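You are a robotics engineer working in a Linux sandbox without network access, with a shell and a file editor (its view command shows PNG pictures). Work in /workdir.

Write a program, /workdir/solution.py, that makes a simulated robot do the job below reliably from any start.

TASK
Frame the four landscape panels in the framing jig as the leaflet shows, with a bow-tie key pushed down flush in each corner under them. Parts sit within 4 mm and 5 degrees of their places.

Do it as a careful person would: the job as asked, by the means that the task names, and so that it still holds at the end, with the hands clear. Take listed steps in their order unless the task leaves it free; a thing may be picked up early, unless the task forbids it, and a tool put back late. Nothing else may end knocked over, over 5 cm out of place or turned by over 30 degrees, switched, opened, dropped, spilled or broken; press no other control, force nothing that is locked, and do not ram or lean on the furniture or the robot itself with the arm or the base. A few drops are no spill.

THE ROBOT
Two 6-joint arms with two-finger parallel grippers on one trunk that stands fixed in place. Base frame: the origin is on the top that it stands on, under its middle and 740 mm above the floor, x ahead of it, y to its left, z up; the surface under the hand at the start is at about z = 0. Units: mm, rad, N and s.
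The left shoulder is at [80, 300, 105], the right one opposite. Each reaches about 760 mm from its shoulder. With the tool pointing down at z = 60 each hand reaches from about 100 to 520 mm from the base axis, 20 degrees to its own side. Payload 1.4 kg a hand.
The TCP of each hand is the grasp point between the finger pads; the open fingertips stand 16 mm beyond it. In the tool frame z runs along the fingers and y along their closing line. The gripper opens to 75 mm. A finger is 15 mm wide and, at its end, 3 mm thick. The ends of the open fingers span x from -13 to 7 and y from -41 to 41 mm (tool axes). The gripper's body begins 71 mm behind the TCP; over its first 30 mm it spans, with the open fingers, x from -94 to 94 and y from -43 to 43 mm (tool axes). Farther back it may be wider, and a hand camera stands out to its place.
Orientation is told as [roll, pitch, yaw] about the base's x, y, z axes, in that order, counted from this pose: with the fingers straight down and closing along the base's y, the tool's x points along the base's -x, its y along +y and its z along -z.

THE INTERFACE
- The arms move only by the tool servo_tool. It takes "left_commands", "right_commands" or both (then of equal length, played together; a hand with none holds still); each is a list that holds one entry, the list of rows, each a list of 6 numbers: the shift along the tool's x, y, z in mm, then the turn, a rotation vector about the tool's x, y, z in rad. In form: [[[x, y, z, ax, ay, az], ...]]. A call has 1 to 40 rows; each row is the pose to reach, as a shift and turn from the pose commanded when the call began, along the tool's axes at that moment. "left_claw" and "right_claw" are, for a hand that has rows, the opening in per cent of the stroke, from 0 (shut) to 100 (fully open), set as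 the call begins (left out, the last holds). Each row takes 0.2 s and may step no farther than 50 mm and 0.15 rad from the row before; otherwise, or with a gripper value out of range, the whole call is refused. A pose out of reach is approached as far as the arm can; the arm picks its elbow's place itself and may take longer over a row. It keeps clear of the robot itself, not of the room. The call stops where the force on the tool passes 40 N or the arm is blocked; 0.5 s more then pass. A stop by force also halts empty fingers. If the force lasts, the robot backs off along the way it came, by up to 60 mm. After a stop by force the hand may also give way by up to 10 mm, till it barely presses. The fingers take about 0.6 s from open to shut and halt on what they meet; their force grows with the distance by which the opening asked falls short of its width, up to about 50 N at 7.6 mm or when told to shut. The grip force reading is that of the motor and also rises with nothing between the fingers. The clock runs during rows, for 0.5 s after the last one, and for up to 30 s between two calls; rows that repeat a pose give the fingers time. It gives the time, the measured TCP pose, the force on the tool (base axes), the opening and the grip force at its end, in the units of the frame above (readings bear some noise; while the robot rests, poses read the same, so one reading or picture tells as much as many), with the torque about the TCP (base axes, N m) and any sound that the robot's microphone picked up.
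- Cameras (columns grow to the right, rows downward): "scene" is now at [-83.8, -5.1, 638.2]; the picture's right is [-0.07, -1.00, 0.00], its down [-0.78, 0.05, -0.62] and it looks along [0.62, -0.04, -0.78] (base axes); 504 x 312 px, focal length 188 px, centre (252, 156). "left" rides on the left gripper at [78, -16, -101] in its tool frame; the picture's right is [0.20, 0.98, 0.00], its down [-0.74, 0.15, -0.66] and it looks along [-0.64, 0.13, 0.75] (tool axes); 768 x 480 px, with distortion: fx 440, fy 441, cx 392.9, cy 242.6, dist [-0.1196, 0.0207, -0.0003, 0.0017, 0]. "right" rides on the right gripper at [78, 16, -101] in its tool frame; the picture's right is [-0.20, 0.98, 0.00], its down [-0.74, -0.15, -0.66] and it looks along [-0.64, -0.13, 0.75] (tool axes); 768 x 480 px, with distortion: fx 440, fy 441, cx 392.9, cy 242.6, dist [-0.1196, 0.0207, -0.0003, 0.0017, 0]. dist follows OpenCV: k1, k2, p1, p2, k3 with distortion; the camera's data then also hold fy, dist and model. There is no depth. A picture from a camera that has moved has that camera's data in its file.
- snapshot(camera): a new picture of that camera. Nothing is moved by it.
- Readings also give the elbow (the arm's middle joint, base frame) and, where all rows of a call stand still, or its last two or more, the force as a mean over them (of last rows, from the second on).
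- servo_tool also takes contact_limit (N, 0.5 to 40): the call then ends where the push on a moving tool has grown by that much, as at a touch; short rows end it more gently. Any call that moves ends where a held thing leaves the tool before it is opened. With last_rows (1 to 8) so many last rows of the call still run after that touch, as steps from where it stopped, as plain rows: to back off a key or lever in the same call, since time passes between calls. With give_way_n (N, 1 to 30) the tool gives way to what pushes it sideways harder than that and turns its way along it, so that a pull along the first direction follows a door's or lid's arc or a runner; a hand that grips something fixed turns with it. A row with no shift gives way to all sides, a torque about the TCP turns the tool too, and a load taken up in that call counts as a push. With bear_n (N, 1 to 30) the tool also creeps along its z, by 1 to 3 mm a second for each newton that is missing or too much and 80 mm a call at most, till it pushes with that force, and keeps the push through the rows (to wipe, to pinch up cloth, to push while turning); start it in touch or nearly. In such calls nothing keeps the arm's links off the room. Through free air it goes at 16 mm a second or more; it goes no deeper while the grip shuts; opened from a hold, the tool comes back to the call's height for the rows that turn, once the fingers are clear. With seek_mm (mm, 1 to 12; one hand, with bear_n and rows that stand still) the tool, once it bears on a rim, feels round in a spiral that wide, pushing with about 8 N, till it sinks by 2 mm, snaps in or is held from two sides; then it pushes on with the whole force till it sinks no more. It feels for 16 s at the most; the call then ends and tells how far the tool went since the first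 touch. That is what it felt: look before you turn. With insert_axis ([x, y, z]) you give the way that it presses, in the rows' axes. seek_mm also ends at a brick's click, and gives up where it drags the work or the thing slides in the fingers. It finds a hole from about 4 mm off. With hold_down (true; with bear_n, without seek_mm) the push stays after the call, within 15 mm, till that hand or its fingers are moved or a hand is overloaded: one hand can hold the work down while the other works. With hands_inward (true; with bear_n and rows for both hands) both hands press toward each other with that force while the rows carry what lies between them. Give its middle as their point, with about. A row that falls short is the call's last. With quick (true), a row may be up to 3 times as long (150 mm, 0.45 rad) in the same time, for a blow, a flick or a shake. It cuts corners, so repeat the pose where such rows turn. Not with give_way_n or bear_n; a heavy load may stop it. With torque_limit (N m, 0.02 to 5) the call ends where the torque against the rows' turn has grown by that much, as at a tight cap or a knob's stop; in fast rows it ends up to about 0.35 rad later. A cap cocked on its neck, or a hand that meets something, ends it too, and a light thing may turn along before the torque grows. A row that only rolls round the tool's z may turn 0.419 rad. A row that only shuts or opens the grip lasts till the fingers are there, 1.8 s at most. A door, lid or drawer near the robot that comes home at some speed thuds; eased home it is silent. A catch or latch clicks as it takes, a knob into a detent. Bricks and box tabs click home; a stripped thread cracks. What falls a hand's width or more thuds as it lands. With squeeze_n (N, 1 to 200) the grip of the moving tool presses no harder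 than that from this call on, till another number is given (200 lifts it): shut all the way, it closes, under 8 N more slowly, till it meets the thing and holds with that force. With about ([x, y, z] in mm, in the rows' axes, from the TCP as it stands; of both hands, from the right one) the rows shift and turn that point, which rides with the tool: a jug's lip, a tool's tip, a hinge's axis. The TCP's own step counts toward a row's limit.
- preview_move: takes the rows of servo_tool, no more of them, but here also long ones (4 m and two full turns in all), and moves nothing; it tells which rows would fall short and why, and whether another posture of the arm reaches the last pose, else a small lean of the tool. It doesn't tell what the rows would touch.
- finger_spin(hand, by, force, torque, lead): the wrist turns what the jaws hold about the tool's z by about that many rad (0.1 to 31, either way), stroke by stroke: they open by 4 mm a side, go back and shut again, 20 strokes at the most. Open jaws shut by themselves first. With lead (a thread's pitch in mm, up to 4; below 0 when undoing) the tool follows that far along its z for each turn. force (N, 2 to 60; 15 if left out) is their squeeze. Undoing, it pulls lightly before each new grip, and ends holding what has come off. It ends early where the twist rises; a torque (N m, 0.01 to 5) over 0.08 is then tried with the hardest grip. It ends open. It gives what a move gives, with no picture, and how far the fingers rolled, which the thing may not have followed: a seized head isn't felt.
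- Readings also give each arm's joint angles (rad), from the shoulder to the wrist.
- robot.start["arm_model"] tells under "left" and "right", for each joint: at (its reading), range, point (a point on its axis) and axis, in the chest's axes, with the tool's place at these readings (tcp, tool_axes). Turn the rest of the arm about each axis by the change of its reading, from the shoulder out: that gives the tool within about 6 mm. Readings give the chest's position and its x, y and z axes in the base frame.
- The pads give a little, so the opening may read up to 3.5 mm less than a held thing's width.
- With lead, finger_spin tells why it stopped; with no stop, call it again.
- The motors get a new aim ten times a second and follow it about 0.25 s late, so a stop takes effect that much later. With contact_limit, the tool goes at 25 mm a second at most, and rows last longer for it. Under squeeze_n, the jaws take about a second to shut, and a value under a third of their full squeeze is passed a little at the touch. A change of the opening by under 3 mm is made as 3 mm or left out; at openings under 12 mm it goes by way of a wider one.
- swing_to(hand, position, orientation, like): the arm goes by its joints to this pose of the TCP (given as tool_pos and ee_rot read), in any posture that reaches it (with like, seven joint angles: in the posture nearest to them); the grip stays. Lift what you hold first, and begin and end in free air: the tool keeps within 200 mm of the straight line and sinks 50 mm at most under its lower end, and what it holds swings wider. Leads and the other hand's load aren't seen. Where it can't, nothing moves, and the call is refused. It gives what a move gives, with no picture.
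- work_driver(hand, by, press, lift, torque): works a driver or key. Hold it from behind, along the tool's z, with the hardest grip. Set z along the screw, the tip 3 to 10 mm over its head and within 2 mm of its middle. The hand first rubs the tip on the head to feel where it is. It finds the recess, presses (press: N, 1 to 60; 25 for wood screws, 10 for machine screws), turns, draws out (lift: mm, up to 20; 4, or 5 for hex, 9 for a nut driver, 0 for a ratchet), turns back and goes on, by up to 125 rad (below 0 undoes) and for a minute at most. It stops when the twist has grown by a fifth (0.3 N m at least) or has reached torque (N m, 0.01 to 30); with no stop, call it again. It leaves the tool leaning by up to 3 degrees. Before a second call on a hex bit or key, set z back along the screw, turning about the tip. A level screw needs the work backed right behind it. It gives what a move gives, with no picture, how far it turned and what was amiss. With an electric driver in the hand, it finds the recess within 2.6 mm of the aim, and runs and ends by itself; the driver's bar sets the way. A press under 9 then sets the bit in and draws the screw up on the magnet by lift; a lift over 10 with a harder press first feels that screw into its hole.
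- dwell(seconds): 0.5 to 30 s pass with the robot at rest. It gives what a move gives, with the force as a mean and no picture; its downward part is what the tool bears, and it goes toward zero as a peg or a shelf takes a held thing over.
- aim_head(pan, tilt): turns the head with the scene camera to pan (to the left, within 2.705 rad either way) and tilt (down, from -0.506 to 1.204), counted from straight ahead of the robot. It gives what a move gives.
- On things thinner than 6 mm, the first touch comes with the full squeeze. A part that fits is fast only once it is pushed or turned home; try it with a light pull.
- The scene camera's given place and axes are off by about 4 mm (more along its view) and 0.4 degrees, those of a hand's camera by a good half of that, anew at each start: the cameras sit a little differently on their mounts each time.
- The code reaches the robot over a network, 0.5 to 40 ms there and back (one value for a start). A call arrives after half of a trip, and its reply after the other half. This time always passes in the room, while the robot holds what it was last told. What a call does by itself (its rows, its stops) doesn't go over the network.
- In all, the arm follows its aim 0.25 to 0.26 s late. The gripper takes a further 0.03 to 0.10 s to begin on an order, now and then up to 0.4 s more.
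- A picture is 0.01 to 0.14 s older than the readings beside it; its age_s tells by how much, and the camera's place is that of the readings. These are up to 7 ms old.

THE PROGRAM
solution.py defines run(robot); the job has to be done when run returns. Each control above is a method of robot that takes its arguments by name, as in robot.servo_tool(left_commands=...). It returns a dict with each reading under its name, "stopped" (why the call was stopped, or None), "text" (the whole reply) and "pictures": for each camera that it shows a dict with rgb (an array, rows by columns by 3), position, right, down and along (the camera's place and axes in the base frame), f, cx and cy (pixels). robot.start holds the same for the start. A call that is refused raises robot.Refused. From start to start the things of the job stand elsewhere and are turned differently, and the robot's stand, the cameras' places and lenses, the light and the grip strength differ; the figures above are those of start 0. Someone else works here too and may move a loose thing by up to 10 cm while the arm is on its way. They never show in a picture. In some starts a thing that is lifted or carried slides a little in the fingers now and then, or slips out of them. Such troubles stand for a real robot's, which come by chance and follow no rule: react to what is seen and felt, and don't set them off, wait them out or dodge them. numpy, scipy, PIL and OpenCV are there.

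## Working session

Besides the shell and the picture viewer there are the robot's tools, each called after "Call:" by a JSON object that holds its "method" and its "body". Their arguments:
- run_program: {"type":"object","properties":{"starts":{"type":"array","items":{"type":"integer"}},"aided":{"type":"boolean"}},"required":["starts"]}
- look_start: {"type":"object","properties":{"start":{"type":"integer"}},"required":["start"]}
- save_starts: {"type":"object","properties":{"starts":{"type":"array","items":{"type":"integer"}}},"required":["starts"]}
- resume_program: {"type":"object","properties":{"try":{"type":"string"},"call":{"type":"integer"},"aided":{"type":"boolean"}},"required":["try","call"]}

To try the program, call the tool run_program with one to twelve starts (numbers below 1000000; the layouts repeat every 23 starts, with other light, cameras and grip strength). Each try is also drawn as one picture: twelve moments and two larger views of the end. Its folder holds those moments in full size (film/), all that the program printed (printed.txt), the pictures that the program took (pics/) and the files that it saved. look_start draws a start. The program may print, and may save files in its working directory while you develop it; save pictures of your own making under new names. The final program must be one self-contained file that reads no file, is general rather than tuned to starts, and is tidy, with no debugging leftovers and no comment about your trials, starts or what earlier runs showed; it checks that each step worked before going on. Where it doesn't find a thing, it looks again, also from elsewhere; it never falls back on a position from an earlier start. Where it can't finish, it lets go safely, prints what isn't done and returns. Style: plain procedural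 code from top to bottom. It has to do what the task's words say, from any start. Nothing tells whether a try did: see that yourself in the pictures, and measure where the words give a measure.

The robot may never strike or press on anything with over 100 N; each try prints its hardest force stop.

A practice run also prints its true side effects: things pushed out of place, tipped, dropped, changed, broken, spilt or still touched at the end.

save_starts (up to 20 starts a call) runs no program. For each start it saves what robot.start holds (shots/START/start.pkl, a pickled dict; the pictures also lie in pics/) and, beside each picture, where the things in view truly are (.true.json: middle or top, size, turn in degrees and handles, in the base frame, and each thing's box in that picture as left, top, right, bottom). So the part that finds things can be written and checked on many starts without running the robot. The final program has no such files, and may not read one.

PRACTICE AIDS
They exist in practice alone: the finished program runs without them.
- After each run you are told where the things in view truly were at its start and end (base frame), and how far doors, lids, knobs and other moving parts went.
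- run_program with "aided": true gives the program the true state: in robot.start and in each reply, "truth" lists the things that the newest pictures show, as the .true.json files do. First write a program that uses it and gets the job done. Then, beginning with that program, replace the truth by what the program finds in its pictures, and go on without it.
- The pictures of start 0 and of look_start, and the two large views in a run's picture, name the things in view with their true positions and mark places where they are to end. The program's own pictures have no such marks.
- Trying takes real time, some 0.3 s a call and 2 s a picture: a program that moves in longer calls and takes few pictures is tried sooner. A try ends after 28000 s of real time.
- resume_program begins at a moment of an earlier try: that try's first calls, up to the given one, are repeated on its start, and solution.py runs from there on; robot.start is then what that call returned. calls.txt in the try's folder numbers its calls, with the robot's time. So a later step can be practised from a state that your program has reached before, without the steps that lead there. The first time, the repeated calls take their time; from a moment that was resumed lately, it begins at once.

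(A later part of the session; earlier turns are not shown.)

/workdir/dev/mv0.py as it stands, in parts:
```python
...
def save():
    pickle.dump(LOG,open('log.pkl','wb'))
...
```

Call:
{"method": "run_program", "body": {"starts": [100,101,102,103,104,105,106,107,108,109,110,111]}}

```text
start 100: the program ran to its end; ended at 752 s after 434 calls; force stops 0; side effects: none; picture: runs/035_start100/film.png
truly, at the start (base frame, mm): framing jig middle [315.0, -150.0, 13.0], turned -90.0 degrees; long frame rail middle [310.0, 88.0, 27.0], turned -2.0 degrees; short frame rail middle [487.0, 279.0, 25.0], turned -62.0 degrees; bow-tie key middle [164.0, 15.0, 7.0], turned 148.0 degrees; bow-tie key middle [212.0, 305.0, 16.0], turned -149.0 degrees; long frame rail middle [315.0, -366.0, 27.0], turned 180.0 degrees; short frame rail middle [492.0, -553.0, 25.0], turned -3.0 degrees; bow-tie key middle [161.0, -463.0, 16.0], turned 33.0 degrees; bow-tie key middle [119.0, -597.0, 7.0], turned -11.0 degrees; green landscape panel middle [350.0, -510.0, 21.0], turned 177.0 degrees; yellow landscape panel middle [267.0, 234.0, 21.0], turned -3.0 degrees; orange landscape panel middle [248.0, -628.0, 21.0], turned 165.0 degrees; blue landscape panel middle [350.0, 231.0, 21.0], turned 1.0 degrees; moulding board middle [314.0, 202.0, 5.0], turned -92.0 degrees; framing leaflet middle [627.0, -292.0, 133.0], turned -91.0 degrees; picture board middle [315.0, -480.0, 5.0], turned -90.0 degrees
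truly, at the end (base frame, mm): framing jig middle [315.0, -150.0, 13.0], turned -90.0 degrees; long frame rail middle [389.0, -151.0, 32.0], turned 90.0 degrees; short frame rail middle [315.0, -31.0, 32.0], turned -180.0 degrees; long frame rail middle [240.0, -151.0, 32.0], turned -90.0 degrees; short frame rail middle [314.0, -270.0, 32.0], turned 0.0 degrees; bow-tie key middle [247.0, -263.0, 24.0], turned 134.0 degrees; bow-tie key middle [381.0, -263.0, 24.0], turned 43.0 degrees; green landscape panel middle [315.0, -55.0, 44.0], turned -90.0 degrees; yellow landscape panel middle [314.0, -120.0, 44.0], turned -90.0 degrees; orange landscape panel middle [315.0, -182.0, 44.0], turned -90.0 degrees; blue landscape panel middle [314.0, -245.0, 44.0], turned -90.0 degrees; picture board middle [315.0, -480.0, 5.0], turned -90.0 degrees
truly, parts that move: titanium white pail handle turns from -126 (shut) to 126 (open) degrees: 126 at the start, 126 to 126 on the way, 126 at the end
the left arm fell short of a pose
The frame is finished.

start 101: the program ran to its end; ended at 810 s after 466 calls; force stops 0; side effects: none; picture: runs/035_start101/film.png
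truly, at the start (base frame, mm): framing jig middle [315.0, -150.0, 13.0], turned -90.0 degrees; long frame rail middle [315.0, 66.0, 27.0], turned 0.0 degrees; short frame rail middle [491.0, 215.0, 24.0], turned -135.0 degrees; bow-tie key middle [143.0, -40.0, 7.0], turned -18.0 degrees; bow-tie key middle [165.0, 306.0, 16.0], turned -179.0 degrees; long frame rail middle [315.0, -366.0, 27.0], turned -180.0 degrees; short frame rail middle [442.0, -556.0, 27.0], turned -76.0 degrees; bow-tie key middle [153.0, -475.0, 13.0], turned 24.0 degrees; bow-tie key middle [196.0, -600.0, 16.0], turned -7.0 degrees; green landscape panel middle [350.0, -510.0, 21.0], turned 177.0 degrees; yellow landscape panel middle [249.0, 197.0, 21.0], turned 171.0 degrees; orange landscape panel middle [267.0, -510.0, 21.0], turned -179.0 degrees; blue landscape panel middle [350.0, 210.0, 21.0], turned 3.0 degrees; moulding board middle [315.0, 180.0, 5.0], turned -90.0 degrees; framing leaflet middle [600.0, -311.0, 133.0], turned -90.0 degrees; picture board middle [315.0, -480.0, 5.0], turned -90.0 degrees
truly, at the end (base frame, mm): framing jig middle [315.0, -150.0, 13.0], turned -90.0 degrees; long frame rail middle [389.0, -150.0, 32.0], turned 90.0 degrees; short frame rail middle [314.0, -30.0, 32.0], turned -180.0 degrees; long frame rail middle [240.0, -151.0, 32.0], turned -90.0 degrees; short frame rail middle [314.0, -269.0, 32.0], turned 0.0 degrees; bow-tie key middle [382.0, -262.0, 24.0], turned 43.0 degrees; green landscape panel middle [316.0, -54.0, 44.0], turned -90.0 degrees; yellow landscape panel middle [315.0, -119.0, 44.0], turned -90.0 degrees; orange landscape panel middle [316.0, -181.0, 44.0], turned -90.0 degrees; blue landscape panel middle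 [315.0, -245.0, 44.0], turned -90.0 degrees; picture board middle [315.0, -480.0, 5.0], turned -90.0 degrees
truly, parts that move: titanium white pail handle turns from -126 (shut) to 126 (open) degrees: 126 at the start, 126 to 126 on the way, 126 at the end
The frame is finished.

start 102: the program ran to its end; ended at 897 s after 471 calls; force stops 0; side effects: none; picture: runs/035_start102/film.png
truly, at the start (base frame, mm): framing jig middle [315.0, -100.0, 13.0], turned -90.0 degrees; long frame rail middle [315.0, 116.0, 27.0], turned 0.0 degrees; short frame rail middle [484.0, 278.0, 25.0], turned -72.0 degrees; bow-tie key middle [155.0, 17.0, 7.0], turned -163.0 degrees; bow-tie key middle [143.0, 296.0, 7.0], turned -158.0 degrees; long frame rail middle [315.0, -316.0, 27.0], turned -180.0 degrees; short frame rail middle [449.0, -539.0, 27.0], turned -89.0 degrees; bow-tie key middle [147.0, -587.0, 7.0], turned 85.0 degrees; green landscape panel middle [361.0, -437.0, 21.0], turned 2.0 degrees; yellow landscape panel middle [269.0, 305.0, 21.0], turned -170.0 degrees; orange landscape panel middle [269.0, -490.0, 21.0], turned -21.0 degrees; blue landscape panel middle [350.0, 260.0, 21.0], turned 3.0 degrees; moulding board middle [315.0, 230.0, 5.0], turned -90.0 degrees; picture board middle [315.0, -430.0, 5.0], turned -90.0 degrees; paint pail middle [778.0, 357.0, 88.0], turned 12.0 degrees; paint pail lid middle [778.0, 357.0, 171.0], turned 12.0 degrees
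truly, at the end (base frame, mm): framing jig middle [315.0, -100.0, 13.0], turned -90.0 degrees; long frame rail middle [390.0, -101.0, 32.0], turned 90.0 degrees; short frame rail middle [315.0, 19.0, 32.0], turned -180.0 degrees; bow-tie key middle [382.0, -213.0, 24.0], turned 45.0 degrees; long frame rail middle [241.0, -101.0, 32.0], turned -90.0 degrees; short frame rail middle [316.0, -220.0, 32.0], turned 0.0 degrees; bow-tie key middle [248.0, 11.0, 24.0], turned -135.0 degrees; green landscape panel middle [315.0, -5.0, 44.0], turned -90.0 degrees; yellow landscape panel middle [316.0, -68.0, 44.0], turned -90.0 degrees; orange landscape panel middle [316.0, -132.0, 44.0], turned -90.0 degrees; blue landscape panel middle [314.0, -196.0, 44.0], turned -90.0 degrees; picture board middle [315.0, -430.0, 5.0], turned -90.0 degrees
truly, parts that move: titanium white pail handle turns from -126 (shut) to 126 (open) degrees: 126 at the start, 126 to 126 on the way, 126 at the end
there is no way to move the key part as it seems to lie
there is no way to move the key part as it seems to lie
the grip on the key part missed
the left arm fell short of a pose
there is no way to move the key part as it seems to lie
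the grip on the key part missed
The frame is finished.

start 103: the program ran to its end; ended at 1023 s after 554 calls; force stops 0; side effects: none; picture: runs/035_start103/film.png
truly, at the start (base frame, mm): framing jig middle [276.0, -126.0, 13.0], turned 174.0 degrees; long frame rail middle [306.0, 98.0, 27.0], turned 2.0 degrees; short frame rail middle [447.0, 291.0, 27.0], turned -59.0 degrees; bow-tie key middle [178.0, 172.0, 16.0], turned 11.0 degrees; bow-tie key middle [156.0, 269.0, 16.0], turned -22.0 degrees; long frame rail middle [319.0, -318.0, 27.0], turned 177.0 degrees; short frame rail middle [428.0, -478.0, 27.0], turned 87.0 degrees; bow-tie key middle [178.0, -365.0, 16.0], turned 58.0 degrees; bow-tie key middle [203.0, -557.0, 16.0], turned -128.0 degrees; green landscape panel middle [345.0, -463.0, 21.0], turned 174.0 degrees; yellow landscape panel middle [253.0, 240.0, 21.0], turned 1.0 degrees; orange landscape panel middle [216.0, -424.0, 21.0], turned 84.0 degrees; blue landscape panel middle [327.0, 277.0, 21.0], turned 7.0 degrees; moulding board middle [302.0, 212.0, 5.0], turned -88.0 degrees; picture board middle [312.0, -431.0, 5.0], turned -93.0 degrees; paint pail middle [778.0, 357.0, 88.0], turned 12.0 degrees
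truly, at the end (base frame, mm): framing jig middle [276.0, -126.0, 13.0], turned 174.0 degrees; long frame rail middle [268.0, -200.0, 32.0], turned -6.0 degrees; short frame rail middle [157.0, -115.0, 32.0], turned -96.0 degrees; long frame rail middle [283.0, -52.0, 32.0], turned 174.0 degrees; short frame rail middle [395.0, -137.0, 32.0], turned 85.0 degrees; green landscape panel middle [180.0, -116.0, 44.0], turned -6.0 degrees; yellow landscape panel middle [244.0, -122.0, 44.0], turned -5.0 degrees; orange landscape panel middle [308.0, -130.0, 44.0], turned -5.0 degrees; blue landscape panel middle [371.0, -137.0, 44.0], turned -5.0 degrees; picture board middle [312.0, -431.0, 5.0], turned -93.0 degrees
truly, parts that move: titanium white pail handle turns from -126 (shut) to 126 (open) degrees: 126 at the start, 126 to 126 on the way, 126 at the end
the left arm fell short of a pose
there is no way to move the key part as it seems to lie
the key part cannot be seen from close by
The frame is finished.

start 104: the program ran to its end; ended at 1307 s after 657 calls; force stops 0; side effects: none; picture: runs/035_start104/film.png
truly, at the start (base frame, mm): framing jig middle [315.0, -100.0, 13.0], turned -90.0 degrees; long frame rail middle [430.0, 130.0, 27.0], turned -178.0 degrees; short frame rail middle [481.0, 302.0, 25.0], turned 89.0 degrees; bow-tie key middle [151.0, 46.0, 7.0], turned 69.0 degrees; bow-tie key middle [167.0, 300.0, 16.0], turned 3.0 degrees; long frame rail middle [315.0, -316.0, 27.0], turned -180.0 degrees; short frame rail middle [451.0, -471.0, 27.0], turned 90.0 degrees; bow-tie key middle [206.0, -418.0, 16.0], turned 73.0 degrees; bow-tie key middle [142.0, -484.0, 7.0], turned -40.0 degrees;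 green landscape panel middle [350.0, -460.0, 21.0], turned 177.0 degrees; yellow landscape panel middle [267.0, 260.0, 21.0], turned -1.0 degrees; orange landscape panel middle [267.0, -460.0, 21.0], turned -179.0 degrees; blue landscape panel middle [350.0, 260.0, 21.0], turned 3.0 degrees; moulding board middle [315.0, 230.0, 5.0], turned -90.0 degrees; picture board middle [315.0, -430.0, 5.0], turned -90.0 degrees; paint pail middle [778.0, 357.0, 88.0], turned 12.0 degrees
truly, at the end (base frame, mm): framing jig middle [315.0, -100.0, 13.0], turned -90.0 degrees; long frame rail middle [390.0, -101.0, 32.0], turned 90.0 degrees; short frame rail middle [316.0, 19.0, 32.0], turned -180.0 degrees; long frame rail middle [242.0, -101.0, 32.0], turned -90.0 degrees; short frame rail middle [316.0, -220.0, 32.0], turned 0.0 degrees; bow-tie key middle [249.0, -213.0, 24.0], turned 138.0 degrees; green landscape panel middle [315.0, -6.0, 44.0], turned -90.0 degrees; yellow landscape panel middle [315.0, -68.0, 44.0], turned -90.0 degrees; orange landscape panel middle [315.0, -132.0, 44.0], turned -90.0 degrees; blue landscape panel middle [315.0, -196.0, 44.0], turned -90.0 degrees; picture board middle [315.0, -430.0, 5.0], turned -90.0 degrees
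truly, parts that move: titanium white pail handle turns from -126 (shut) to 126 (open) degrees: 126 at the start, 126 to 126 on the way, 126 at the end
the key part cannot be seen from close by
the key part cannot be seen from close by
The frame is finished.

start 105: the program ran to its end; ended at 1065 s after 424 calls; force stops 0; side effects: none; picture: runs/035_start105/film.png
truly, at the start (base frame, mm): framing jig middle [315.0, -100.0, 13.0], turned -90.0 degrees; long frame rail middle [315.0, 116.0, 27.0], turned 0.0 degrees; short frame rail middle [433.0, 270.0, 27.0], turned 90.0 degrees; bow-tie key middle [153.0, 33.0, 7.0], turned -27.0 degrees; bow-tie key middle [154.0, 301.0, 13.0], turned 136.0 degrees; long frame rail middle [295.0, -322.0, 27.0], turned 178.0 degrees; short frame rail middle [409.0, -479.0, 27.0], turned 88.0 degrees; bow-tie key middle [286.0, -594.0, 7.0], turned 7.0 degrees; bow-tie key middle [152.0, -554.0, 16.0], turned -151.0 degrees; green landscape panel middle [326.0, -467.0, 21.0], turned 175.0 degrees; yellow landscape panel middle [267.0, 260.0, 21.0], turned -1.0 degrees; orange landscape panel middle [243.0, -465.0, 21.0], turned 179.0 degrees; blue landscape panel middle [350.0, 260.0, 21.0], turned 3.0 degrees; moulding board middle [315.0, 230.0, 5.0], turned -90.0 degrees; picture board middle [292.0, -436.0, 5.0], turned -92.0 degrees; framing leaflet middle [606.0, -234.0, 133.0], turned -84.0 degrees
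truly, at the end (base frame, mm): framing jig middle [315.0, -100.0, 13.0], turned -90.0 degrees; long frame rail middle [390.0, -101.0, 32.0], turned 90.0 degrees; short frame rail middle [318.0, 20.0, 32.0], turned 180.0 degrees; bow-tie key middle [154.0, 301.0, 13.0], turned 136.0 degrees; long frame rail middle [242.0, -98.0, 32.0], turned -90.0 degrees; short frame rail middle [315.0, -219.0, 32.0], turned -1.0 degrees; bow-tie key middle [138.0, -19.0, 9.0], turned 32.0 degrees; green landscape panel middle [326.0, -467.0, 21.0], turned 175.0 degrees; yellow landscape panel middle [267.0, 260.0, 21.0], turned -1.0 degrees; orange landscape panel middle [243.0, -465.0, 21.0], turned 179.0 degrees; blue landscape panel middle [350.0, 260.0, 21.0], turned 3.0 degrees; picture board middle [292.0, -436.0, 5.0], turned -92.0 degrees
truly, parts that move: titanium white pail handle turns from -126 (shut) to 126 (open) degrees: 126 at the start, 126 to 126 on the way, 126 at the end
the key does not go into its notches
the key parts could not all be placed
Not placed: 2 x key, 1 x green, 1 x yellow, 1 x orange, 1 x blue

start 106: the program ran to its end; ended at 787 s after 445 calls; force stops 0; side effects: none; picture: runs/035_start106/film.png
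truly, at the start (base frame, mm): framing jig middle [315.0, -150.0, 13.0], turned -90.0 degrees; long frame rail middle [308.0, 86.0, 27.0], turned -1.0 degrees; short frame rail middle [429.0, 238.0, 27.0], turned 89.0 degrees; bow-tie key middle [98.0, -14.0, 7.0], turned -148.0 degrees; bow-tie key middle [207.0, 224.0, 16.0], turned -150.0 degrees; long frame rail middle [296.0, -393.0, 27.0], turned -175.0 degrees; short frame rail middle [427.0, -535.0, 27.0], turned 95.0 degrees; bow-tie key middle [192.0, -469.0, 16.0], turned -169.0 degrees; bow-tie key middle [165.0, -567.0, 16.0], turned -167.0 degrees; green landscape panel middle [344.0, -533.0, 21.0], turned -178.0 degrees; yellow landscape panel middle [263.0, 231.0, 21.0], turned -2.0 degrees; orange landscape panel middle [251.0, -588.0, 21.0], turned 175.0 degrees; blue landscape panel middle [346.0, 230.0, 21.0], turned 2.0 degrees; moulding board middle [311.0, 200.0, 5.0], turned -91.0 degrees; framing leaflet middle [615.0, -299.0, 133.0], turned -93.0 degrees; picture board middle [306.0, -506.0, 5.0], turned -85.0 degrees
truly, at the end (base frame, mm): framing jig middle [315.0, -150.0, 13.0], turned -90.0 degrees; long frame rail middle [390.0, -150.0, 32.0], turned 90.0 degrees; short frame rail middle [316.0, -30.0, 32.0], turned 180.0 degrees; bow-tie key middle [247.0, -263.0, 24.0], turned -46.0 degrees; long frame rail middle [241.0, -151.0, 32.0], turned -90.0 degrees; short frame rail middle [314.0, -270.0, 32.0], turned 0.0 degrees; bow-tie key middle [382.0, -262.0, 24.0], turned -136.0 degrees; bow-tie key middle [248.0, -38.0, 24.0], turned 45.0 degrees; green landscape panel middle [315.0, -54.0, 44.0], turned -90.0 degrees; yellow landscape panel middle [316.0, -118.0, 44.0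], turned -90.0 degrees; orange landscape panel middle [314.0, -182.0, 44.0], turned -90.0 degrees; blue landscape panel middle [315.0, -246.0, 44.0], turned -90.0 degrees; picture board middle [306.0, -506.0, 5.0], turned -85.0 degrees
truly, parts that move: titanium white pail handle turns from -126 (shut) to 126 (open) degrees: 126 at the start, 126 to 126 on the way, 126 at the end
there is no way to move the key part as it seems to lie
there is no way to move the key part as it seems to lie
The frame is finished.

start 107: the program ran to its end; ended at 911 s after 520 calls; force stops 0; side effects: none; picture: runs/035_start107/film.png
truly, at the start (base frame, mm): framing jig middle [315.0, -150.0, 13.0], turned -90.0 degrees; long frame rail middle [315.0, 66.0, 27.0], turned 0.0 degrees; short frame rail middle [480.0, 274.0, 26.0], turned 116.0 degrees; bow-tie key middle [90.0, 10.0, 7.0], turned 71.0 degrees; bow-tie key middle [235.0, 333.0, 7.0], turned 179.0 degrees; long frame rail middle [304.0, -370.0, 27.0], turned 178.0 degrees; short frame rail middle [418.0, -527.0, 27.0], turned 88.0 degrees; bow-tie key middle [155.0, -555.0, 16.0], turned 87.0 degrees; green landscape panel middle [335.0, -515.0, 21.0], turned 175.0 degrees; yellow landscape panel middle [267.0, 210.0, 21.0], turned -1.0 degrees; orange landscape panel middle [252.0, -512.0, 21.0], turned 179.0 degrees; blue landscape panel middle [350.0, 210.0, 21.0], turned 3.0 degrees; moulding board middle [315.0, 180.0, 5.0], turned -90.0 degrees; framing leaflet middle [613.0, -299.0, 133.0], turned -90.0 degrees; picture board middle [301.0, -484.0, 5.0], turned -92.0 degrees; paint pail middle [778.0, 307.0, 88.0], turned 12.0 degrees
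truly, at the end (base frame, mm): framing jig middle [315.0, -150.0, 13.0], turned -90.0 degrees; long frame rail middle [389.0, -151.0, 32.0], turned 90.0 degrees; short frame rail middle [314.0, -32.0, 32.0], turned 180.0 degrees; bow-tie key middle [247.0, -263.0, 24.0], turned 135.0 degrees; bow-tie key middle [247.0, -38.0, 24.0], turned 47.0 degrees; long frame rail middle [240.0, -151.0, 32.0], turned -90.0 degrees; short frame rail middle [314.0, -270.0, 32.0], turned 0.0 degrees; bow-tie key middle [382.0, -263.0, 24.0], turned 42.0 degrees; green landscape panel middle [315.0, -55.0, 44.0], turned -90.0 degrees; yellow landscape panel middle [315.0, -119.0, 44.0], turned -90.0 degrees; orange landscape panel middle [314.0, -182.0, 44.0], turned -90.0 degrees; blue landscape panel middle [314.0, -246.0, 44.0], turned -90.0 degrees; picture board middle [301.0, -484.0, 5.0], turned -92.0 degrees
truly, parts that move: titanium white pail handle turns from -126 (shut) to 126 (open) degrees: 126 at the start, 126 to 126 on the way, 126 at the end
the key part cannot be seen from close by
The frame is finished.

start 108: the program ran to its end; ended at 765 s after 461 calls; force stops 0; side effects: none; picture: runs/035_start108/film.png
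truly, at the start (base frame, mm): framing jig middle [315.0, -150.0, 13.0], turned -90.0 degrees; long frame rail middle [305.0, 78.0, 27.0], turned 0.0 degrees; short frame rail middle [422.0, 233.0, 27.0], turned 90.0 degrees; bow-tie key middle [124.0, -21.0, 7.0], turned -179.0 degrees; bow-tie key middle [183.0, 333.0, 16.0], turned -10.0 degrees; long frame rail middle [291.0, -394.0, 27.0], turned -178.0 degrees; short frame rail middle [415.0, -543.0, 27.0], turned 92.0 degrees; bow-tie key middle [157.0, -526.0, 16.0], turned -126.0 degrees; green landscape panel middle [332.0, -536.0, 21.0], turned 179.0 degrees; yellow landscape panel middle [256.0, 222.0, 21.0], turned -1.0 degrees; orange landscape panel middle [249.0, -540.0, 21.0], turned -177.0 degrees; blue landscape panel middle [339.0, 222.0, 21.0], turned 3.0 degrees; moulding board middle [304.0, 192.0, 5.0], turned -90.0 degrees; framing leaflet middle [613.0, -295.0, 133.0], turned -85.0 degrees; picture board middle [296.0, -508.0, 5.0], turned -88.0 degrees; paint pail middle [778.0, 307.0, 88.0], turned 12.0 degrees
truly, at the end (base frame, mm): framing jig middle [315.0, -150.0, 13.0], turned -90.0 degrees; long frame rail middle [390.0, -150.0, 32.0], turned 90.0 degrees; short frame rail middle [315.0, -30.0, 32.0], turned 180.0 degrees; bow-tie key middle [248.0, -38.0, 24.0], turned -135.0 degrees; long frame rail middle [241.0, -150.0, 32.0], turned -90.0 degrees; short frame rail middle [316.0, -270.0, 32.0], turned 0.0 degrees; bow-tie key middle [383.0, -262.0, 24.0], turned 45.0 degrees; bow-tie key middle [249.0, -262.0, 24.0], turned -44.0 degrees; green landscape panel middle [316.0, -54.0, 44.0], turned -90.0 degrees; yellow landscape panel middle [316.0, -118.0, 44.0], turned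 -90.0 degrees; orange landscape panel middle [316.0, -181.0, 44.0], turned -90.0 degrees; blue landscape panel middle [316.0, -245.0, 44.0], turned -90.0 degrees; picture board middle [296.0, -508.0, 5.0], turned -88.0 degrees
truly, parts that move: titanium white pail handle turns from -126 (shut) to 126 (open) degrees: 126 at the start, 126 to 126 on the way, 126 at the end
The frame is finished.

start 109: the program ran to its end; ended at 740 s after 437 calls; force stops 0; side effects: none; picture: runs/035_start109/film.png
truly, at the start (base frame, mm): framing jig middle [315.0, -150.0, 13.0], turned -90.0 degrees; long frame rail middle [315.0, 66.0, 27.0], turned 0.0 degrees; short frame rail middle [433.0, 220.0, 27.0], turned 90.0 degrees; bow-tie key middle [150.0, -54.0, 7.0], turned -130.0 degrees; bow-tie key middle [180.0, 261.0, 16.0], turned 160.0 degrees; long frame rail middle [315.0, -366.0, 27.0], turned 180.0 degrees; short frame rail middle [497.0, -551.0, 25.0], turned 171.0 degrees; bow-tie key middle [199.0, -490.0, 16.0], turned -148.0 degrees; bow-tie key middle [208.0, -569.0, 16.0], turned -113.0 degrees; green landscape panel middle [350.0, -510.0, 21.0], turned 177.0 degrees; yellow landscape panel middle [267.0, 210.0, 21.0], turned -1.0 degrees; orange landscape panel middle [267.0, -510.0, 21.0], turned -179.0 degrees; blue landscape panel middle [350.0, 210.0, 21.0], turned 3.0 degrees; moulding board middle [315.0, 180.0, 5.0], turned -90.0 degrees; framing leaflet middle [600.0, -278.0, 133.0], turned -91.0 degrees; picture board middle [315.0, -480.0, 5.0], turned -90.0 degrees
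truly, at the end (base frame, mm): framing jig middle [315.0, -150.0, 13.0], turned -90.0 degrees; long frame rail middle [390.0, -150.0, 32.0], turned 90.0 degrees; short frame rail middle [316.0, -30.0, 32.0], turned 180.0 degrees; long frame rail middle [241.0, -151.0, 32.0], turned -90.0 degrees; short frame rail middle [315.0, -270.0, 32.0], turned 0.0 degrees; green landscape panel middle [315.0, -54.0, 44.0], turned -89.0 degrees; yellow landscape panel middle [315.0, -118.0, 44.0], turned -90.0 degrees; orange landscape panel middle [315.0, -182.0, 44.0], turned -90.0 degrees; blue landscape panel middle [316.0, -245.0, 44.0], turned -90.0 degrees; picture board middle [315.0, -480.0, 5.0], turned -90.0 degrees
truly, parts that move: titanium white pail handle turns from -126 (shut) to 126 (open) degrees: 126 at the start, 126 to 126 on the way, 126 at the end
the green part has slipped out of the hand
The frame is finished.

start 110: the program ran to its end; ended at 759 s after 403 calls; force stops 0; side effects: none; picture: runs/035_start110/film.png
truly, at the start (base frame, mm): framing jig middle [273.0, -128.0, 13.0], turned 176.0 degrees; long frame rail middle [315.0, 66.0, 27.0], turned 0.0 degrees; short frame rail middle [455.0, 243.0, 27.0], turned -76.0 degrees; bow-tie key middle [210.0, 168.0, 16.0], turned 117.0 degrees; bow-tie key middle [185.0, 251.0, 16.0], turned -2.0 degrees; long frame rail middle [320.0, -356.0, 27.0], turned -178.0 degrees; short frame rail middle [445.0, -505.0, 27.0], turned 92.0 degrees; bow-tie key middle [153.0, -506.0, 7.0], turned 98.0 degrees; bow-tie key middle [186.0, -608.0, 16.0], turned 106.0 degrees; green landscape panel middle [307.0, -566.0, 21.0], turned 175.0 degrees; yellow landscape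 panel middle [267.0, 210.0, 21.0], turned -1.0 degrees; orange landscape panel middle [219.0, -484.0, 21.0], turned -171.0 degrees; blue landscape panel middle [350.0, 210.0, 21.0], turned 3.0 degrees; moulding board middle [315.0, 180.0, 5.0], turned -90.0 degrees; framing leaflet middle [600.0, -280.0, 133.0], turned -90.0 degrees; picture board middle [325.0, -470.0, 5.0], turned -88.0 degrees
truly, at the end (base frame, mm): framing jig middle [273.0, -128.0, 13.0], turned 176.0 degrees; long frame rail middle [267.0, -202.0, 32.0], turned -4.0 degrees; short frame rail middle [154.0, -120.0, 32.0], turned -94.0 degrees; long frame rail middle [277.0, -54.0, 32.0], turned 176.0 degrees; short frame rail middle [392.0, -136.0, 32.0], turned 86.0 degrees; green landscape panel middle [177.0, -122.0, 44.0], turned -4.0 degrees; yellow landscape panel middle [241.0, -126.0, 44.0], turned -4.0 degrees; orange landscape panel middle [304.0, -130.0, 44.0], turned -4.0 degrees; blue landscape panel middle [367.0, -136.0, 44.0], turned -4.0 degrees; picture board middle [325.0, -470.0, 5.0], turned -88.0 degrees
truly, parts that move: titanium white pail handle turns from -126 (shut) to 126 (open) degrees: 126 at the start, 126 to 126 on the way, 126 at the end
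there is no way to move the key part as it seems to lie
The frame is finished.

start 111: the program ran to its end; ended at 736 s after 427 calls; force stops 0; side effects: none; picture: runs/035_start111/film.png
truly, at the start (base frame, mm): framing jig middle [315.0, -150.0, 13.0], turned -90.0 degrees; long frame rail middle [315.0, 66.0, 27.0], turned 0.0 degrees; short frame rail middle [478.0, 201.0, 26.0], turned 128.0 degrees; bow-tie key middle [180.0, 133.0, 16.0], turned -118.0 degrees; bow-tie key middle [140.0, 270.0, 7.0], turned -9.0 degrees; long frame rail middle [315.0, -366.0, 27.0], turned -180.0 degrees; short frame rail middle [433.0, -520.0, 27.0], turned 90.0 degrees; bow-tie key middle [183.0, -480.0, 16.0], turned 15.0 degrees; bow-tie key middle [164.0, -614.0, 16.0], turned -56.0 degrees; green landscape panel middle [350.0, -510.0, 21.0], turned 177.0 degrees; yellow landscape panel middle [261.0, 185.0, 21.0], turned 14.0 degrees; orange landscape panel middle [267.0, -510.0, 21.0], turned -179.0 degrees; blue landscape panel middle [350.0, 210.0, 21.0], turned 3.0 degrees; moulding board middle [315.0, 180.0, 5.0], turned -90.0 degrees; framing leaflet middle [607.0, -281.0, 133.0], turned -85.0 degrees; picture board middle [315.0, -480.0, 5.0], turned -90.0 degrees
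truly, at the end (base frame, mm): framing jig middle [315.0, -150.0, 13.0], turned -90.0 degrees; long frame rail middle [389.0, -151.0, 32.0], turned 90.0 degrees; short frame rail middle [315.0, -31.0, 32.0], turned 180.0 degrees; bow-tie key middle [248.0, -39.0, 24.0], turned -136.0 degrees; bow-tie key middle [247.0, -263.0, 24.0], turned -45.0 degrees; long frame rail middle [241.0, -151.0, 32.0], turned -90.0 degrees; short frame rail middle [314.0, -270.0, 32.0], turned 0.0 degrees; green landscape panel middle [316.0, -56.0, 44.0], turned -90.0 degrees; yellow landscape panel middle [316.0, -119.0, 44.0], turned -90.0 degrees; orange landscape panel middle [315.0, -182.0, 44.0], turned -90.0 degrees; blue landscape panel middle [315.0, -246.0, 44.0], turned -90.0 degrees; picture board middle [315.0, -480.0, 5.0], turned -90.0 degrees
truly, parts that move: titanium white pail handle turns from -126 (shut) to 126 (open) degrees: 126 at the start, 126 to 126 on the way, 126 at the end
The frame is finished.
```

```bash
cd /workdir && ls runs/035_start105 runs/035_start105/film && ls runs/035_start105/pics | wc -l && cat runs/035_start105/printed.txt && tail -5 runs/035_start105/calls.txt && nproc
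```

```text
runs/035_start105:
calls.txt
film
film.png
pics
printed.txt
solution.py

runs/035_start105/film:
00_0s.png
01_53s.png
02_86s.png
03_125s.png
04_177s.png
05_254s.png
06_318s.png
07_443s.png
08_623s.png
09_829s.png
10_927s.png
11_1065s.png
302
the key does not go into its notches
the key parts could not all be placed
Not placed: 2 x key, 1 x green, 1 x yellow, 1 x orange, 1 x blue
420 1045.4 s snapshot
421 1054.4 s servo_tool
422 1054.5 s snapshot
423 1064.6 s servo_tool
424 1065.3 s servo_tool
2
```

View /workdir/runs/035_start105/film.png

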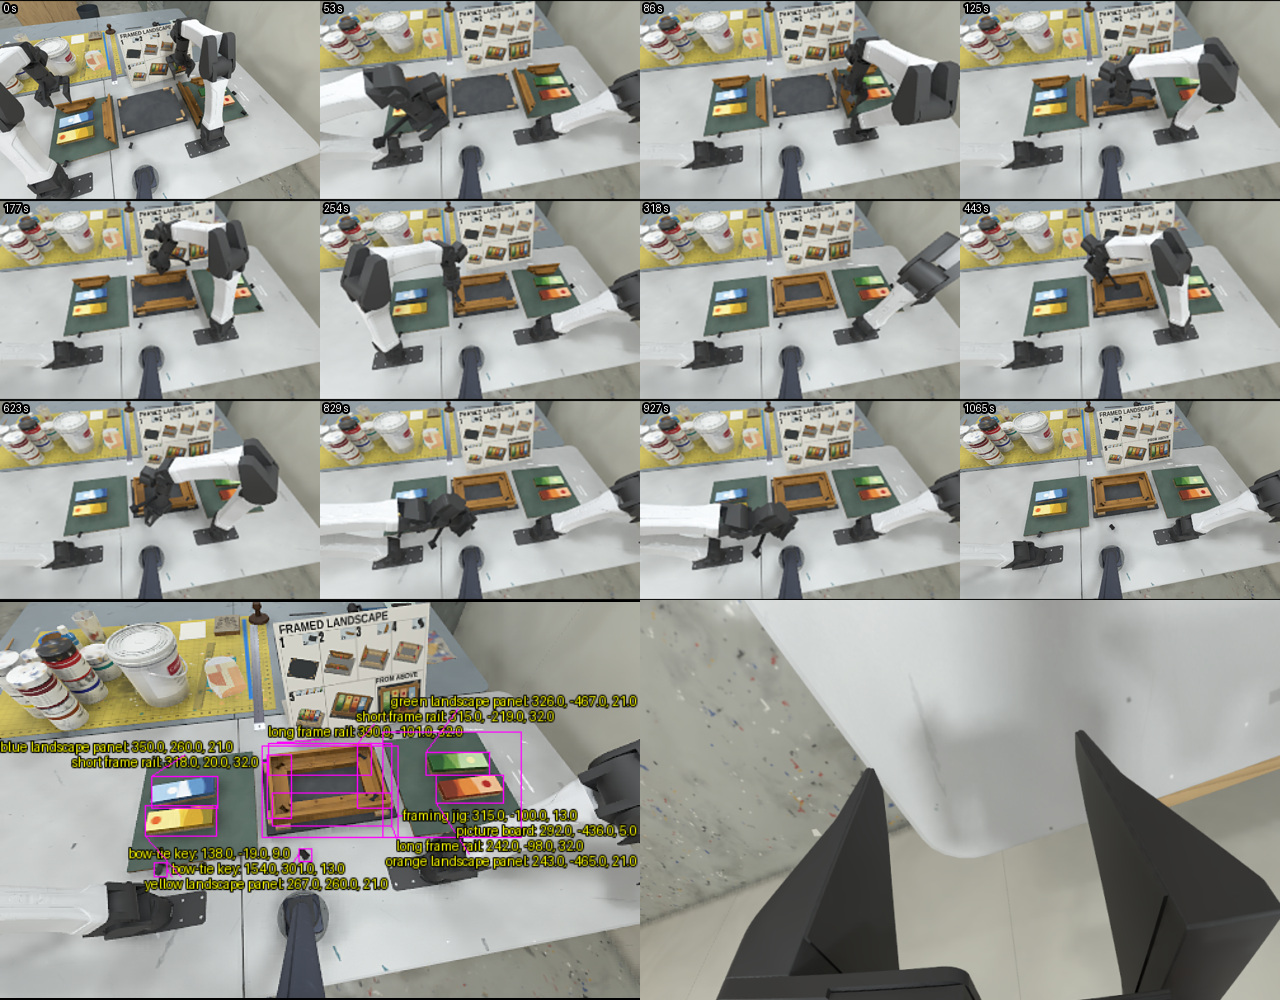

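```bash
cd /workdir && awk '$2>560' runs/035_start105/calls.txt | awk '{printf "%s:%s:%s  ", $1,$2,substr($4,1,5)} END{print ""}' | fold -w 200; ls runs/035_start105/pics | tail -130 | grep png | tr '\n' ' '; sed -n '/^def approach/,/^def pick/p' src/s7_hands.py
```

```text
301:560.4:servo  302:560.5:snaps  303:561.8:servo  304:565.1:servo  305:567.6:servo  306:567.6:snaps  307:575.5:servo  308:577.7:servo  309:577.7:snaps  310:579.2:servo  311:580.4:servo  312:581.7:ser
vo  313:583.8:servo  314:585.9:servo  315:588.1:servo  316:590.2:servo  317:590.2:snaps  318:591.5:servo  319:593.0:servo  320:593.0:snaps  321:604.2:servo  322:604.2:snaps  323:605.8:servo  324:608.3
:servo  325:608.3:snaps  326:609.8:servo  327:612.4:servo  328:612.4:snaps  329:615.2:servo  330:615.2:snaps  331:616.8:servo  332:618.3:servo  333:618.3:snaps  334:622.6:servo  335:622.6:snaps  336:6
26.0:servo  337:628.5:servo  338:629.3:swing  339:631.0:servo  340:632.3:servo  341:633.9:servo  342:633.9:snaps  343:645.5:servo  344:647.0:servo  345:647.0:snaps  346:651.8:servo  347:651.9:snaps  3
48:655.5:servo  349:655.5:snaps  350:673.2:servo  351:680.9:servo  352:680.9:snaps  353:690.2:servo  354:698.1:servo  355:698.1:snaps  356:701.5:servo  357:701.5:snaps  358:717.5:servo  359:725.3:serv
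o  360:725.3:snaps  361:734.8:servo  362:742.7:servo  363:742.7:snaps  364:746.9:servo  365:746.9:snaps  366:762.7:servo  367:770.7:servo  368:770.7:snaps  369:781.5:servo  370:781.6:snaps  371:792.5:
servo  372:792.6:snaps  373:802.0:servo  374:802.0:snaps  375:811.0:servo  376:811.0:snaps  377:819.5:servo  378:819.5:snaps  379:828.9:servo  380:828.9:snaps  381:839.1:servo  382:846.4:servo  383:84
6.4:snaps  384:861.1:servo  385:869.0:servo  386:869.1:snaps  387:877.6:servo  388:877.6:snaps  389:886.5:servo  390:886.5:snaps  391:897.0:servo  392:904.1:servo  393:904.1:snaps  394:918.7:servo  39
5:926.6:servo  396:926.6:snaps  397:935.0:servo  398:935.0:snaps  399:943.6:servo  400:943.6:snaps  401:954.1:servo  402:961.5:servo  403:961.5:snaps  404:976.3:servo  405:984.2:servo  406:984.2:snaps
  407:992.7:servo  408:992.8:snaps  409:1001.4:servo  410:1001.4:snaps  411:1010.2:servo  412:1010.2:snaps  413:1018.8:servo  414:1018.8:snaps  415:1027.6:servo  416:1027.6:snaps  417:1036.4:servo  41
8:1036.4:snaps  419:1045.4:servo  420:1045.4:snaps  421:1054.4:servo  422:1054.5:snaps  423:1064.6:servo  424:1065.3:servo  
287_right.png 289_right.png 293_right.png 295_right.png 298_right.png 300_right.png 304_right.png 308_right.png 310_right.png 313_right.png 315_right.png 320_right.png 322_right.png 326_right.png 329_right.png 332_right.png 334_right.png 337_right.png 341_right.png 343_right.png 347_right.png 350_right.png 359_right.png 362_right.png 364_right.png 367_right.png 370_right.png 372_right.png 375_right.png 378_right.png 385_right.png 388_right.png 390_right.png 393_right.png 396_left.png 400_right.png 402_right.png 405_left.png 409_right.png 411_right.png 414_left.png 417_left.png 419_left.png 421_left.png 423_left.png 425_left.png 428_left.png 431_right.png 434_left.png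 437_left.png 439_left.png 442_right.png 446_left.png 448_left.png 450_left.png 453_right.png 457_left.png 459_left.png 461_left.png 463_left.png 465_left.png 467_left.png 470_left.png 472_left.png 474_left.png def approach(robot, plan):
    """Brings the open hand over the part and looks at it. Tells whether it lies as the plan supposed."""
    hand, part, grip = plan['hand'], plan['part'], plan['option']['grip']
    before = part['pose']
    tool, opening = before @ plan['alias'] @ inverse(grip), max(plan['opening'], 50)
    hover = hover_for(hand, tool)
    behind = moved(hover, tool[:3, 2] * [0.8, 0.8, 0] * (tool[2, 3] - hover[2, 3]))
    travel(robot, hand, behind if reserve(hand, behind, opening) > min(reserve(hand, hover, opening), 0.15) else hover, opening)
    view = look(robot, hand, part)
    if not part['seen']:
        forget(part)
        review(view)
        STATE['lost_at'] = before[:3, 3]
        return False
    if part['kind'] == 'key':
        part['heights'] = []
        size_up(view, hand, part)
    shift = change(before, part['pose'])
    return np.linalg.norm(shift[:3]) < 15 and np.linalg.norm(shift[3:]) < 0.2


def close_on(robot, hand, part, option, alias=np.eye(4)):
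    """Shuts the fingers on a part that has just been seen between them."""
    arm, tips = ARMS[hand], np.array([0, 0, FINGER_TIP])
    opening, error = arm['width'], inverse(tool_of(hand)) @ part['pose'] @ alias @ inverse(option['grip'])
    set_fingers(robot, hand, 0)
    if not (5 if 'askew' in option else option['span'] - 5) < arm['width'] < option['span'] + 2:
        set_fingers(robot, hand, opening)
        loosen(part, [4, 4, 1, 0.03, 0.03, 0.1])
        raise Trouble('the grip on the %s part missed' % part['kind'])
    part['grip'] = moved(option['grip'], (apply(error, tips) - tips) * [1, 0, 1], turn_of(error) * [0, 1, 0], tips)
    arm['held'], part['option'], part['placed'] = part, option, False


def pick(robot, plan):
```

```bash
cd /workdir && cat src/s7_hands.py | sed -n '1,/^def approach/p'; sed -n '/^def pick/,$p' src/s7_hands.py
```

```text
# ---------------------------------------------------------------- picking up and putting down

def held_pose(hand):
    return tool_of(hand) @ ARMS[hand]['held']['grip']


def tool_for(hand, frame):
    return frame @ inverse(ARMS[hand]['held']['grip'])


def hover_for(hand, tool):
    hover = hover_over(hand, tool, load_of(hand))
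    if hover is None:
        raise Trouble('the %s hand cannot get over its aim' % hand)
    return hover


def size_up(view, hand, key):
    """Sets a key that lies on a face level, at the height that its size speaks for in most pictures of this approach.

    Tells whether two of them agree on it, or there is nothing to ask them."""
    arm, face = ARMS[hand], abs(key['pose'][2, :3]).argmax()
    normal = key['pose'][:3, face] * np.sign(key['pose'][2, face])
    if normal[2] < 0.989:
        return True
    key['pose'] = moved(key['pose'], twist=np.cross(normal, UP), about=middle_of(key))
    frame, datum = gauge(view, key), tool_of(hand)[2, 3] - forward(hand, arm['joints'])[2, 3]
    if frame is not None:
        key['heights'].append(apply(frame, KEY_TOP / 2 * UP)[2] - datum)
    lifts = np.array(key['heights'] or [middle_of(key)[2] - datum]) + datum - middle_of(key)[2]
    alike = max((lifts[abs(lifts - lift) < 1.6] for lift in lifts), key=lambda group: len(group) - abs(group.mean()) / 20)
    ray = middle_of(key) - view['pose'][:3, 3]
    put(key, moved(key['pose'], ray * alike[-2:].mean() / ray[2]), [2, 2, 0.3] + [0.002 if face == 2 else 0.03] * 2 + [0.04])
    return len(alike) > 1


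def approach(robot, plan):
def pick(robot, plan):
    """Steers the open fingers over the part by looking, lowers them around it, shuts them and lifts."""
    hand, part, option = plan['hand'], plan['part'], plan['option']
    undo, small = plan['alias'] @ inverse(option['grip']), part['kind'] == 'key'
    rise_by = top_of(part) - tips_of(part['pose'] @ undo)[2] + 11
    slide(robot, hand, raised(part['pose'] @ undo, rise_by + 3), 15, plan['opening'])
    for height in rise_by + np.array([0, -3, 4, 0]) * small:
        settle(robot, hand, raised(part['pose'] @ undo, height), 1.2, 2)
        view = look(robot, hand, part)
        if not part['seen']:
            raise Trouble('the %s part cannot be seen from close by' % part['kind'])
        if (not small or size_up(view, hand, part)) and distance(tool_of(hand), raised(part['pose'] @ undo, height)) < 2.2:
            break
    slide(robot, hand, part['pose'] @ undo, 7)
    for _ in range(2):
        if small:
            settle(robot, hand, part['pose'] @ undo, 0.7, 2)
        view = look(robot, hand, part)
        if small and part['seen']:
            size_up(view, hand, part)
        if not small or distance(tool_of(hand), part['pose'] @ undo) < 2.2:
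            break
    close_on(robot, hand, part, option, plan['alias'])
    rise(robot, hand)
    check_hold(robot, hand)


def check_hold(robot, hand):
    if ARMS[hand]['width'] < 3:
        lose(hand)
    return look(robot, hand)


def release(robot, hand, spare=7):
    arm = ARMS[hand]
    part = arm['held']
    put(part, held_pose(hand), [1.5, 1.5, 1, 0.02, 0.02, 0.02])
    set_fingers(robot, hand, part['option']['span'] + spare)
    arm['held'] = None
    return part


def set_down(robot, hand, goal, askew=np.eye(4)):
    """Leaves the held part on the table or a board."""
    travel(robot, hand, hover_for(hand, tool_for(hand, goal @ askew)))
    check_hold(robot, hand)
    settle(robot, hand, tool_for(hand, raised(goal @ askew, 10)), 2, 2)
    slide(robot, hand, tool_for(hand, raised(goal @ askew, -1.0)), 5)
    part = release(robot, hand, 9)
    put(part, goal, [4, 4, 1, 0.03, 0.03, 0.08])
    if part['kind'] in RAIL_HALF and tilt_of(askew) > 0.1:
        slide(robot, hand, tool_of(hand) @ pose([0, 0, -28]), 3)
    rise(robot, hand)
    review(look(robot, hand, part))


def line_up_over(robot, hand, aim, within):
    """Brings the held part to the pose that aim() gives, to within these distances along its x and y."""
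    for _ in range(3):
        settle(robot, hand, tool_for(hand, aim()), min(within))
        check_hold(robot, hand)
        miss = abs(change(np.eye(4), inverse(aim()) @ held_pose(hand)))
        if jig_in_doubt():
            raise Trouble('the jig does not show where it was')
        if (miss[:2] < within).all() and miss[2] < 2.5 and miss[5] < 0.015:
            break


def put_aside(robot, hand):
    """Leaves the held part where it can be taken well again, or at any free place, or else where it came from."""
    part = ARMS[hand]['held']
    option = dict(part['option'], grip=part['grip'])
    plan = plan_relay(part, goals_for(part['kind']), [dict(hand=hand, option=option, cost=0)])
    places = [plan['goal']] if plan else (frame for frame in free_places(part) if ways_at(part, frame, False, [(hand, option)]))
    set_down(robot, hand, next(iter(places), part['pose']), option.get('askew', np.eye(4)))


def recover(robot):
    """After a mishap: both hands up and empty, with nothing dropped from a height."""
    for hand, arm in ARMS.items():
        for attempt in range(3):
            try:
                if attempt and arm['adrift']:
                    back_out(robot, hand)
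                if arm['held'] is not None and attempt == 2:
                    slide(robot, hand, raised(tool_of(hand), PLATE_TOP - held_pose(hand)[2, 3]), 5)
                    release(robot, hand)
                rise(robot, hand)
                if arm['held'] is not None:
                    check_hold(robot, hand)
                    if jig_in_doubt():
                        follow_jig(robot)
                    put_aside(robot, hand)
                break
            except (Trouble, robot.Refused) as trouble:
                print(trouble)
```

```bash
cd /workdir && python3 - <<'E'
from PIL import Image, ImageDraw
import glob
fs=sorted(glob.glob('runs/035_start105/pics/*.png'))
fs=[f for f in fs if int(f.split('/')[-1][:3])>=370][:30]
W,H=320,200
im=Image.new('RGB',(W*5,H*6))
for i,f in enumerate(fs):
    t=Image.open(f).resize((W,H)); ImageDraw.Draw(t).text((3,3),f.split('/')[-1],fill='red'); im.paste(t,(i%5*W,i//5*H))
im.save('pics/m1.png')
E
sed -n '/^def find(/,/^def /p;/^def review/,/^def /p;/^def search/,/^def /p' src/s6_find.py
```

```text
def search(view, kind, farthest):
    """Level poses anywhere in the work area at which the picture has the colours of this kind of part."""
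    shape = SHAPES[kind]
    size = np.ptp(shape['corners'], axis=0).max()
    step = np.clip(size / 22, 4, 12)
    nodes = np.array([(x, y, 0.0) for x in np.arange(*WORK_AREA[:2], step) for y in np.arange(*WORK_AREA[2:], step)])
    nodes = nodes[np.linalg.norm(nodes - view['pose'][:3, 3], axis=1) < farthest]
    if kind not in SUPPORTS:
        nodes[:, 2] = floor_at(nodes) if resting('board') else BOARD_TOP
    tiles = (nodes[:, 0] // 200 * 50 + nodes[:, 1] // 200).astype(int)
    period = np.pi if kind in SUPPORTS + ('key',) else 2 * np.pi
    spacing = period / np.ceil(period / min(0.8, 3 * step / size))
    probes, found = np.linspace(0, len(shape['inside']) - 1, 16).astype(int), []
    for yaw in np.arange(0, period - 1e-6, spacing):
        cells = cell_of(view, project(view, (apply(level(0, 0, 0, yaw), shape['inside'][probes]) + nodes[:, None]).astype(np.float32))[0])
        alike = np.stack([likeness(view, shape['colours'][tint])[cells[:, i]] for i, tint in enumerate(shape['inside_tint'][probes])], 1)
        seen = view['open'].ravel()[cells]
        likely = (alike * seen).sum(1) / (seen.sum(1) + 3) > 0.27
        for tile in np.unique(tiles[likely]):
            shifts = nodes[likely & (tiles == tile)]
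            middle = shifts.mean(0)
            match, share = colour_match(view, shape, level(*middle, yaw), shifts - middle)
            merit = match * np.sqrt(np.minimum(share + 0.3, 1))
            found += [(merit[i], level(*shifts[i], yaw)) for i in np.argsort(-merit)[:40 if kind == 'key' else 2]]
    tried = []
    for merit, frame in sorted(found, key=lambda entry: -entry[0]):
        if len(tried) < (14 if kind == 'key' else 9) and merit > 0.1 and not any(
                distance(frame, other) < max(size / 5, 20) and (kind == 'key' or abs(wrap(yaw_of(frame) - yaw_of(other))) < 0.6) for other in tried):
            tried.append(frame)
    return [scan(view, shape, frame, 1.5 * step, spacing) for frame in tried]


def key_poses(view, frame):
def review(view):
    """Forgets the parts that should show in this picture and do not, and finds those that are not known."""
    for thing in resting():
        near = np.linalg.norm(middle_of(thing) - view['pose'][:3, 3]) < 400
        if thing['kind'] not in SUPPORTS and not thing['seen'] and not thing['placed'] and near and match_of(view, thing)[1] > 0.7:
            forget(thing)
    for board in resting('board'):
        if not board['seen'] and match_of(view, board)[1] > 0.15:
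            refit(view, board)
    take_stock(view, True)


def inspect(robot, hand, point, farthest=340, aside=0.0):
```

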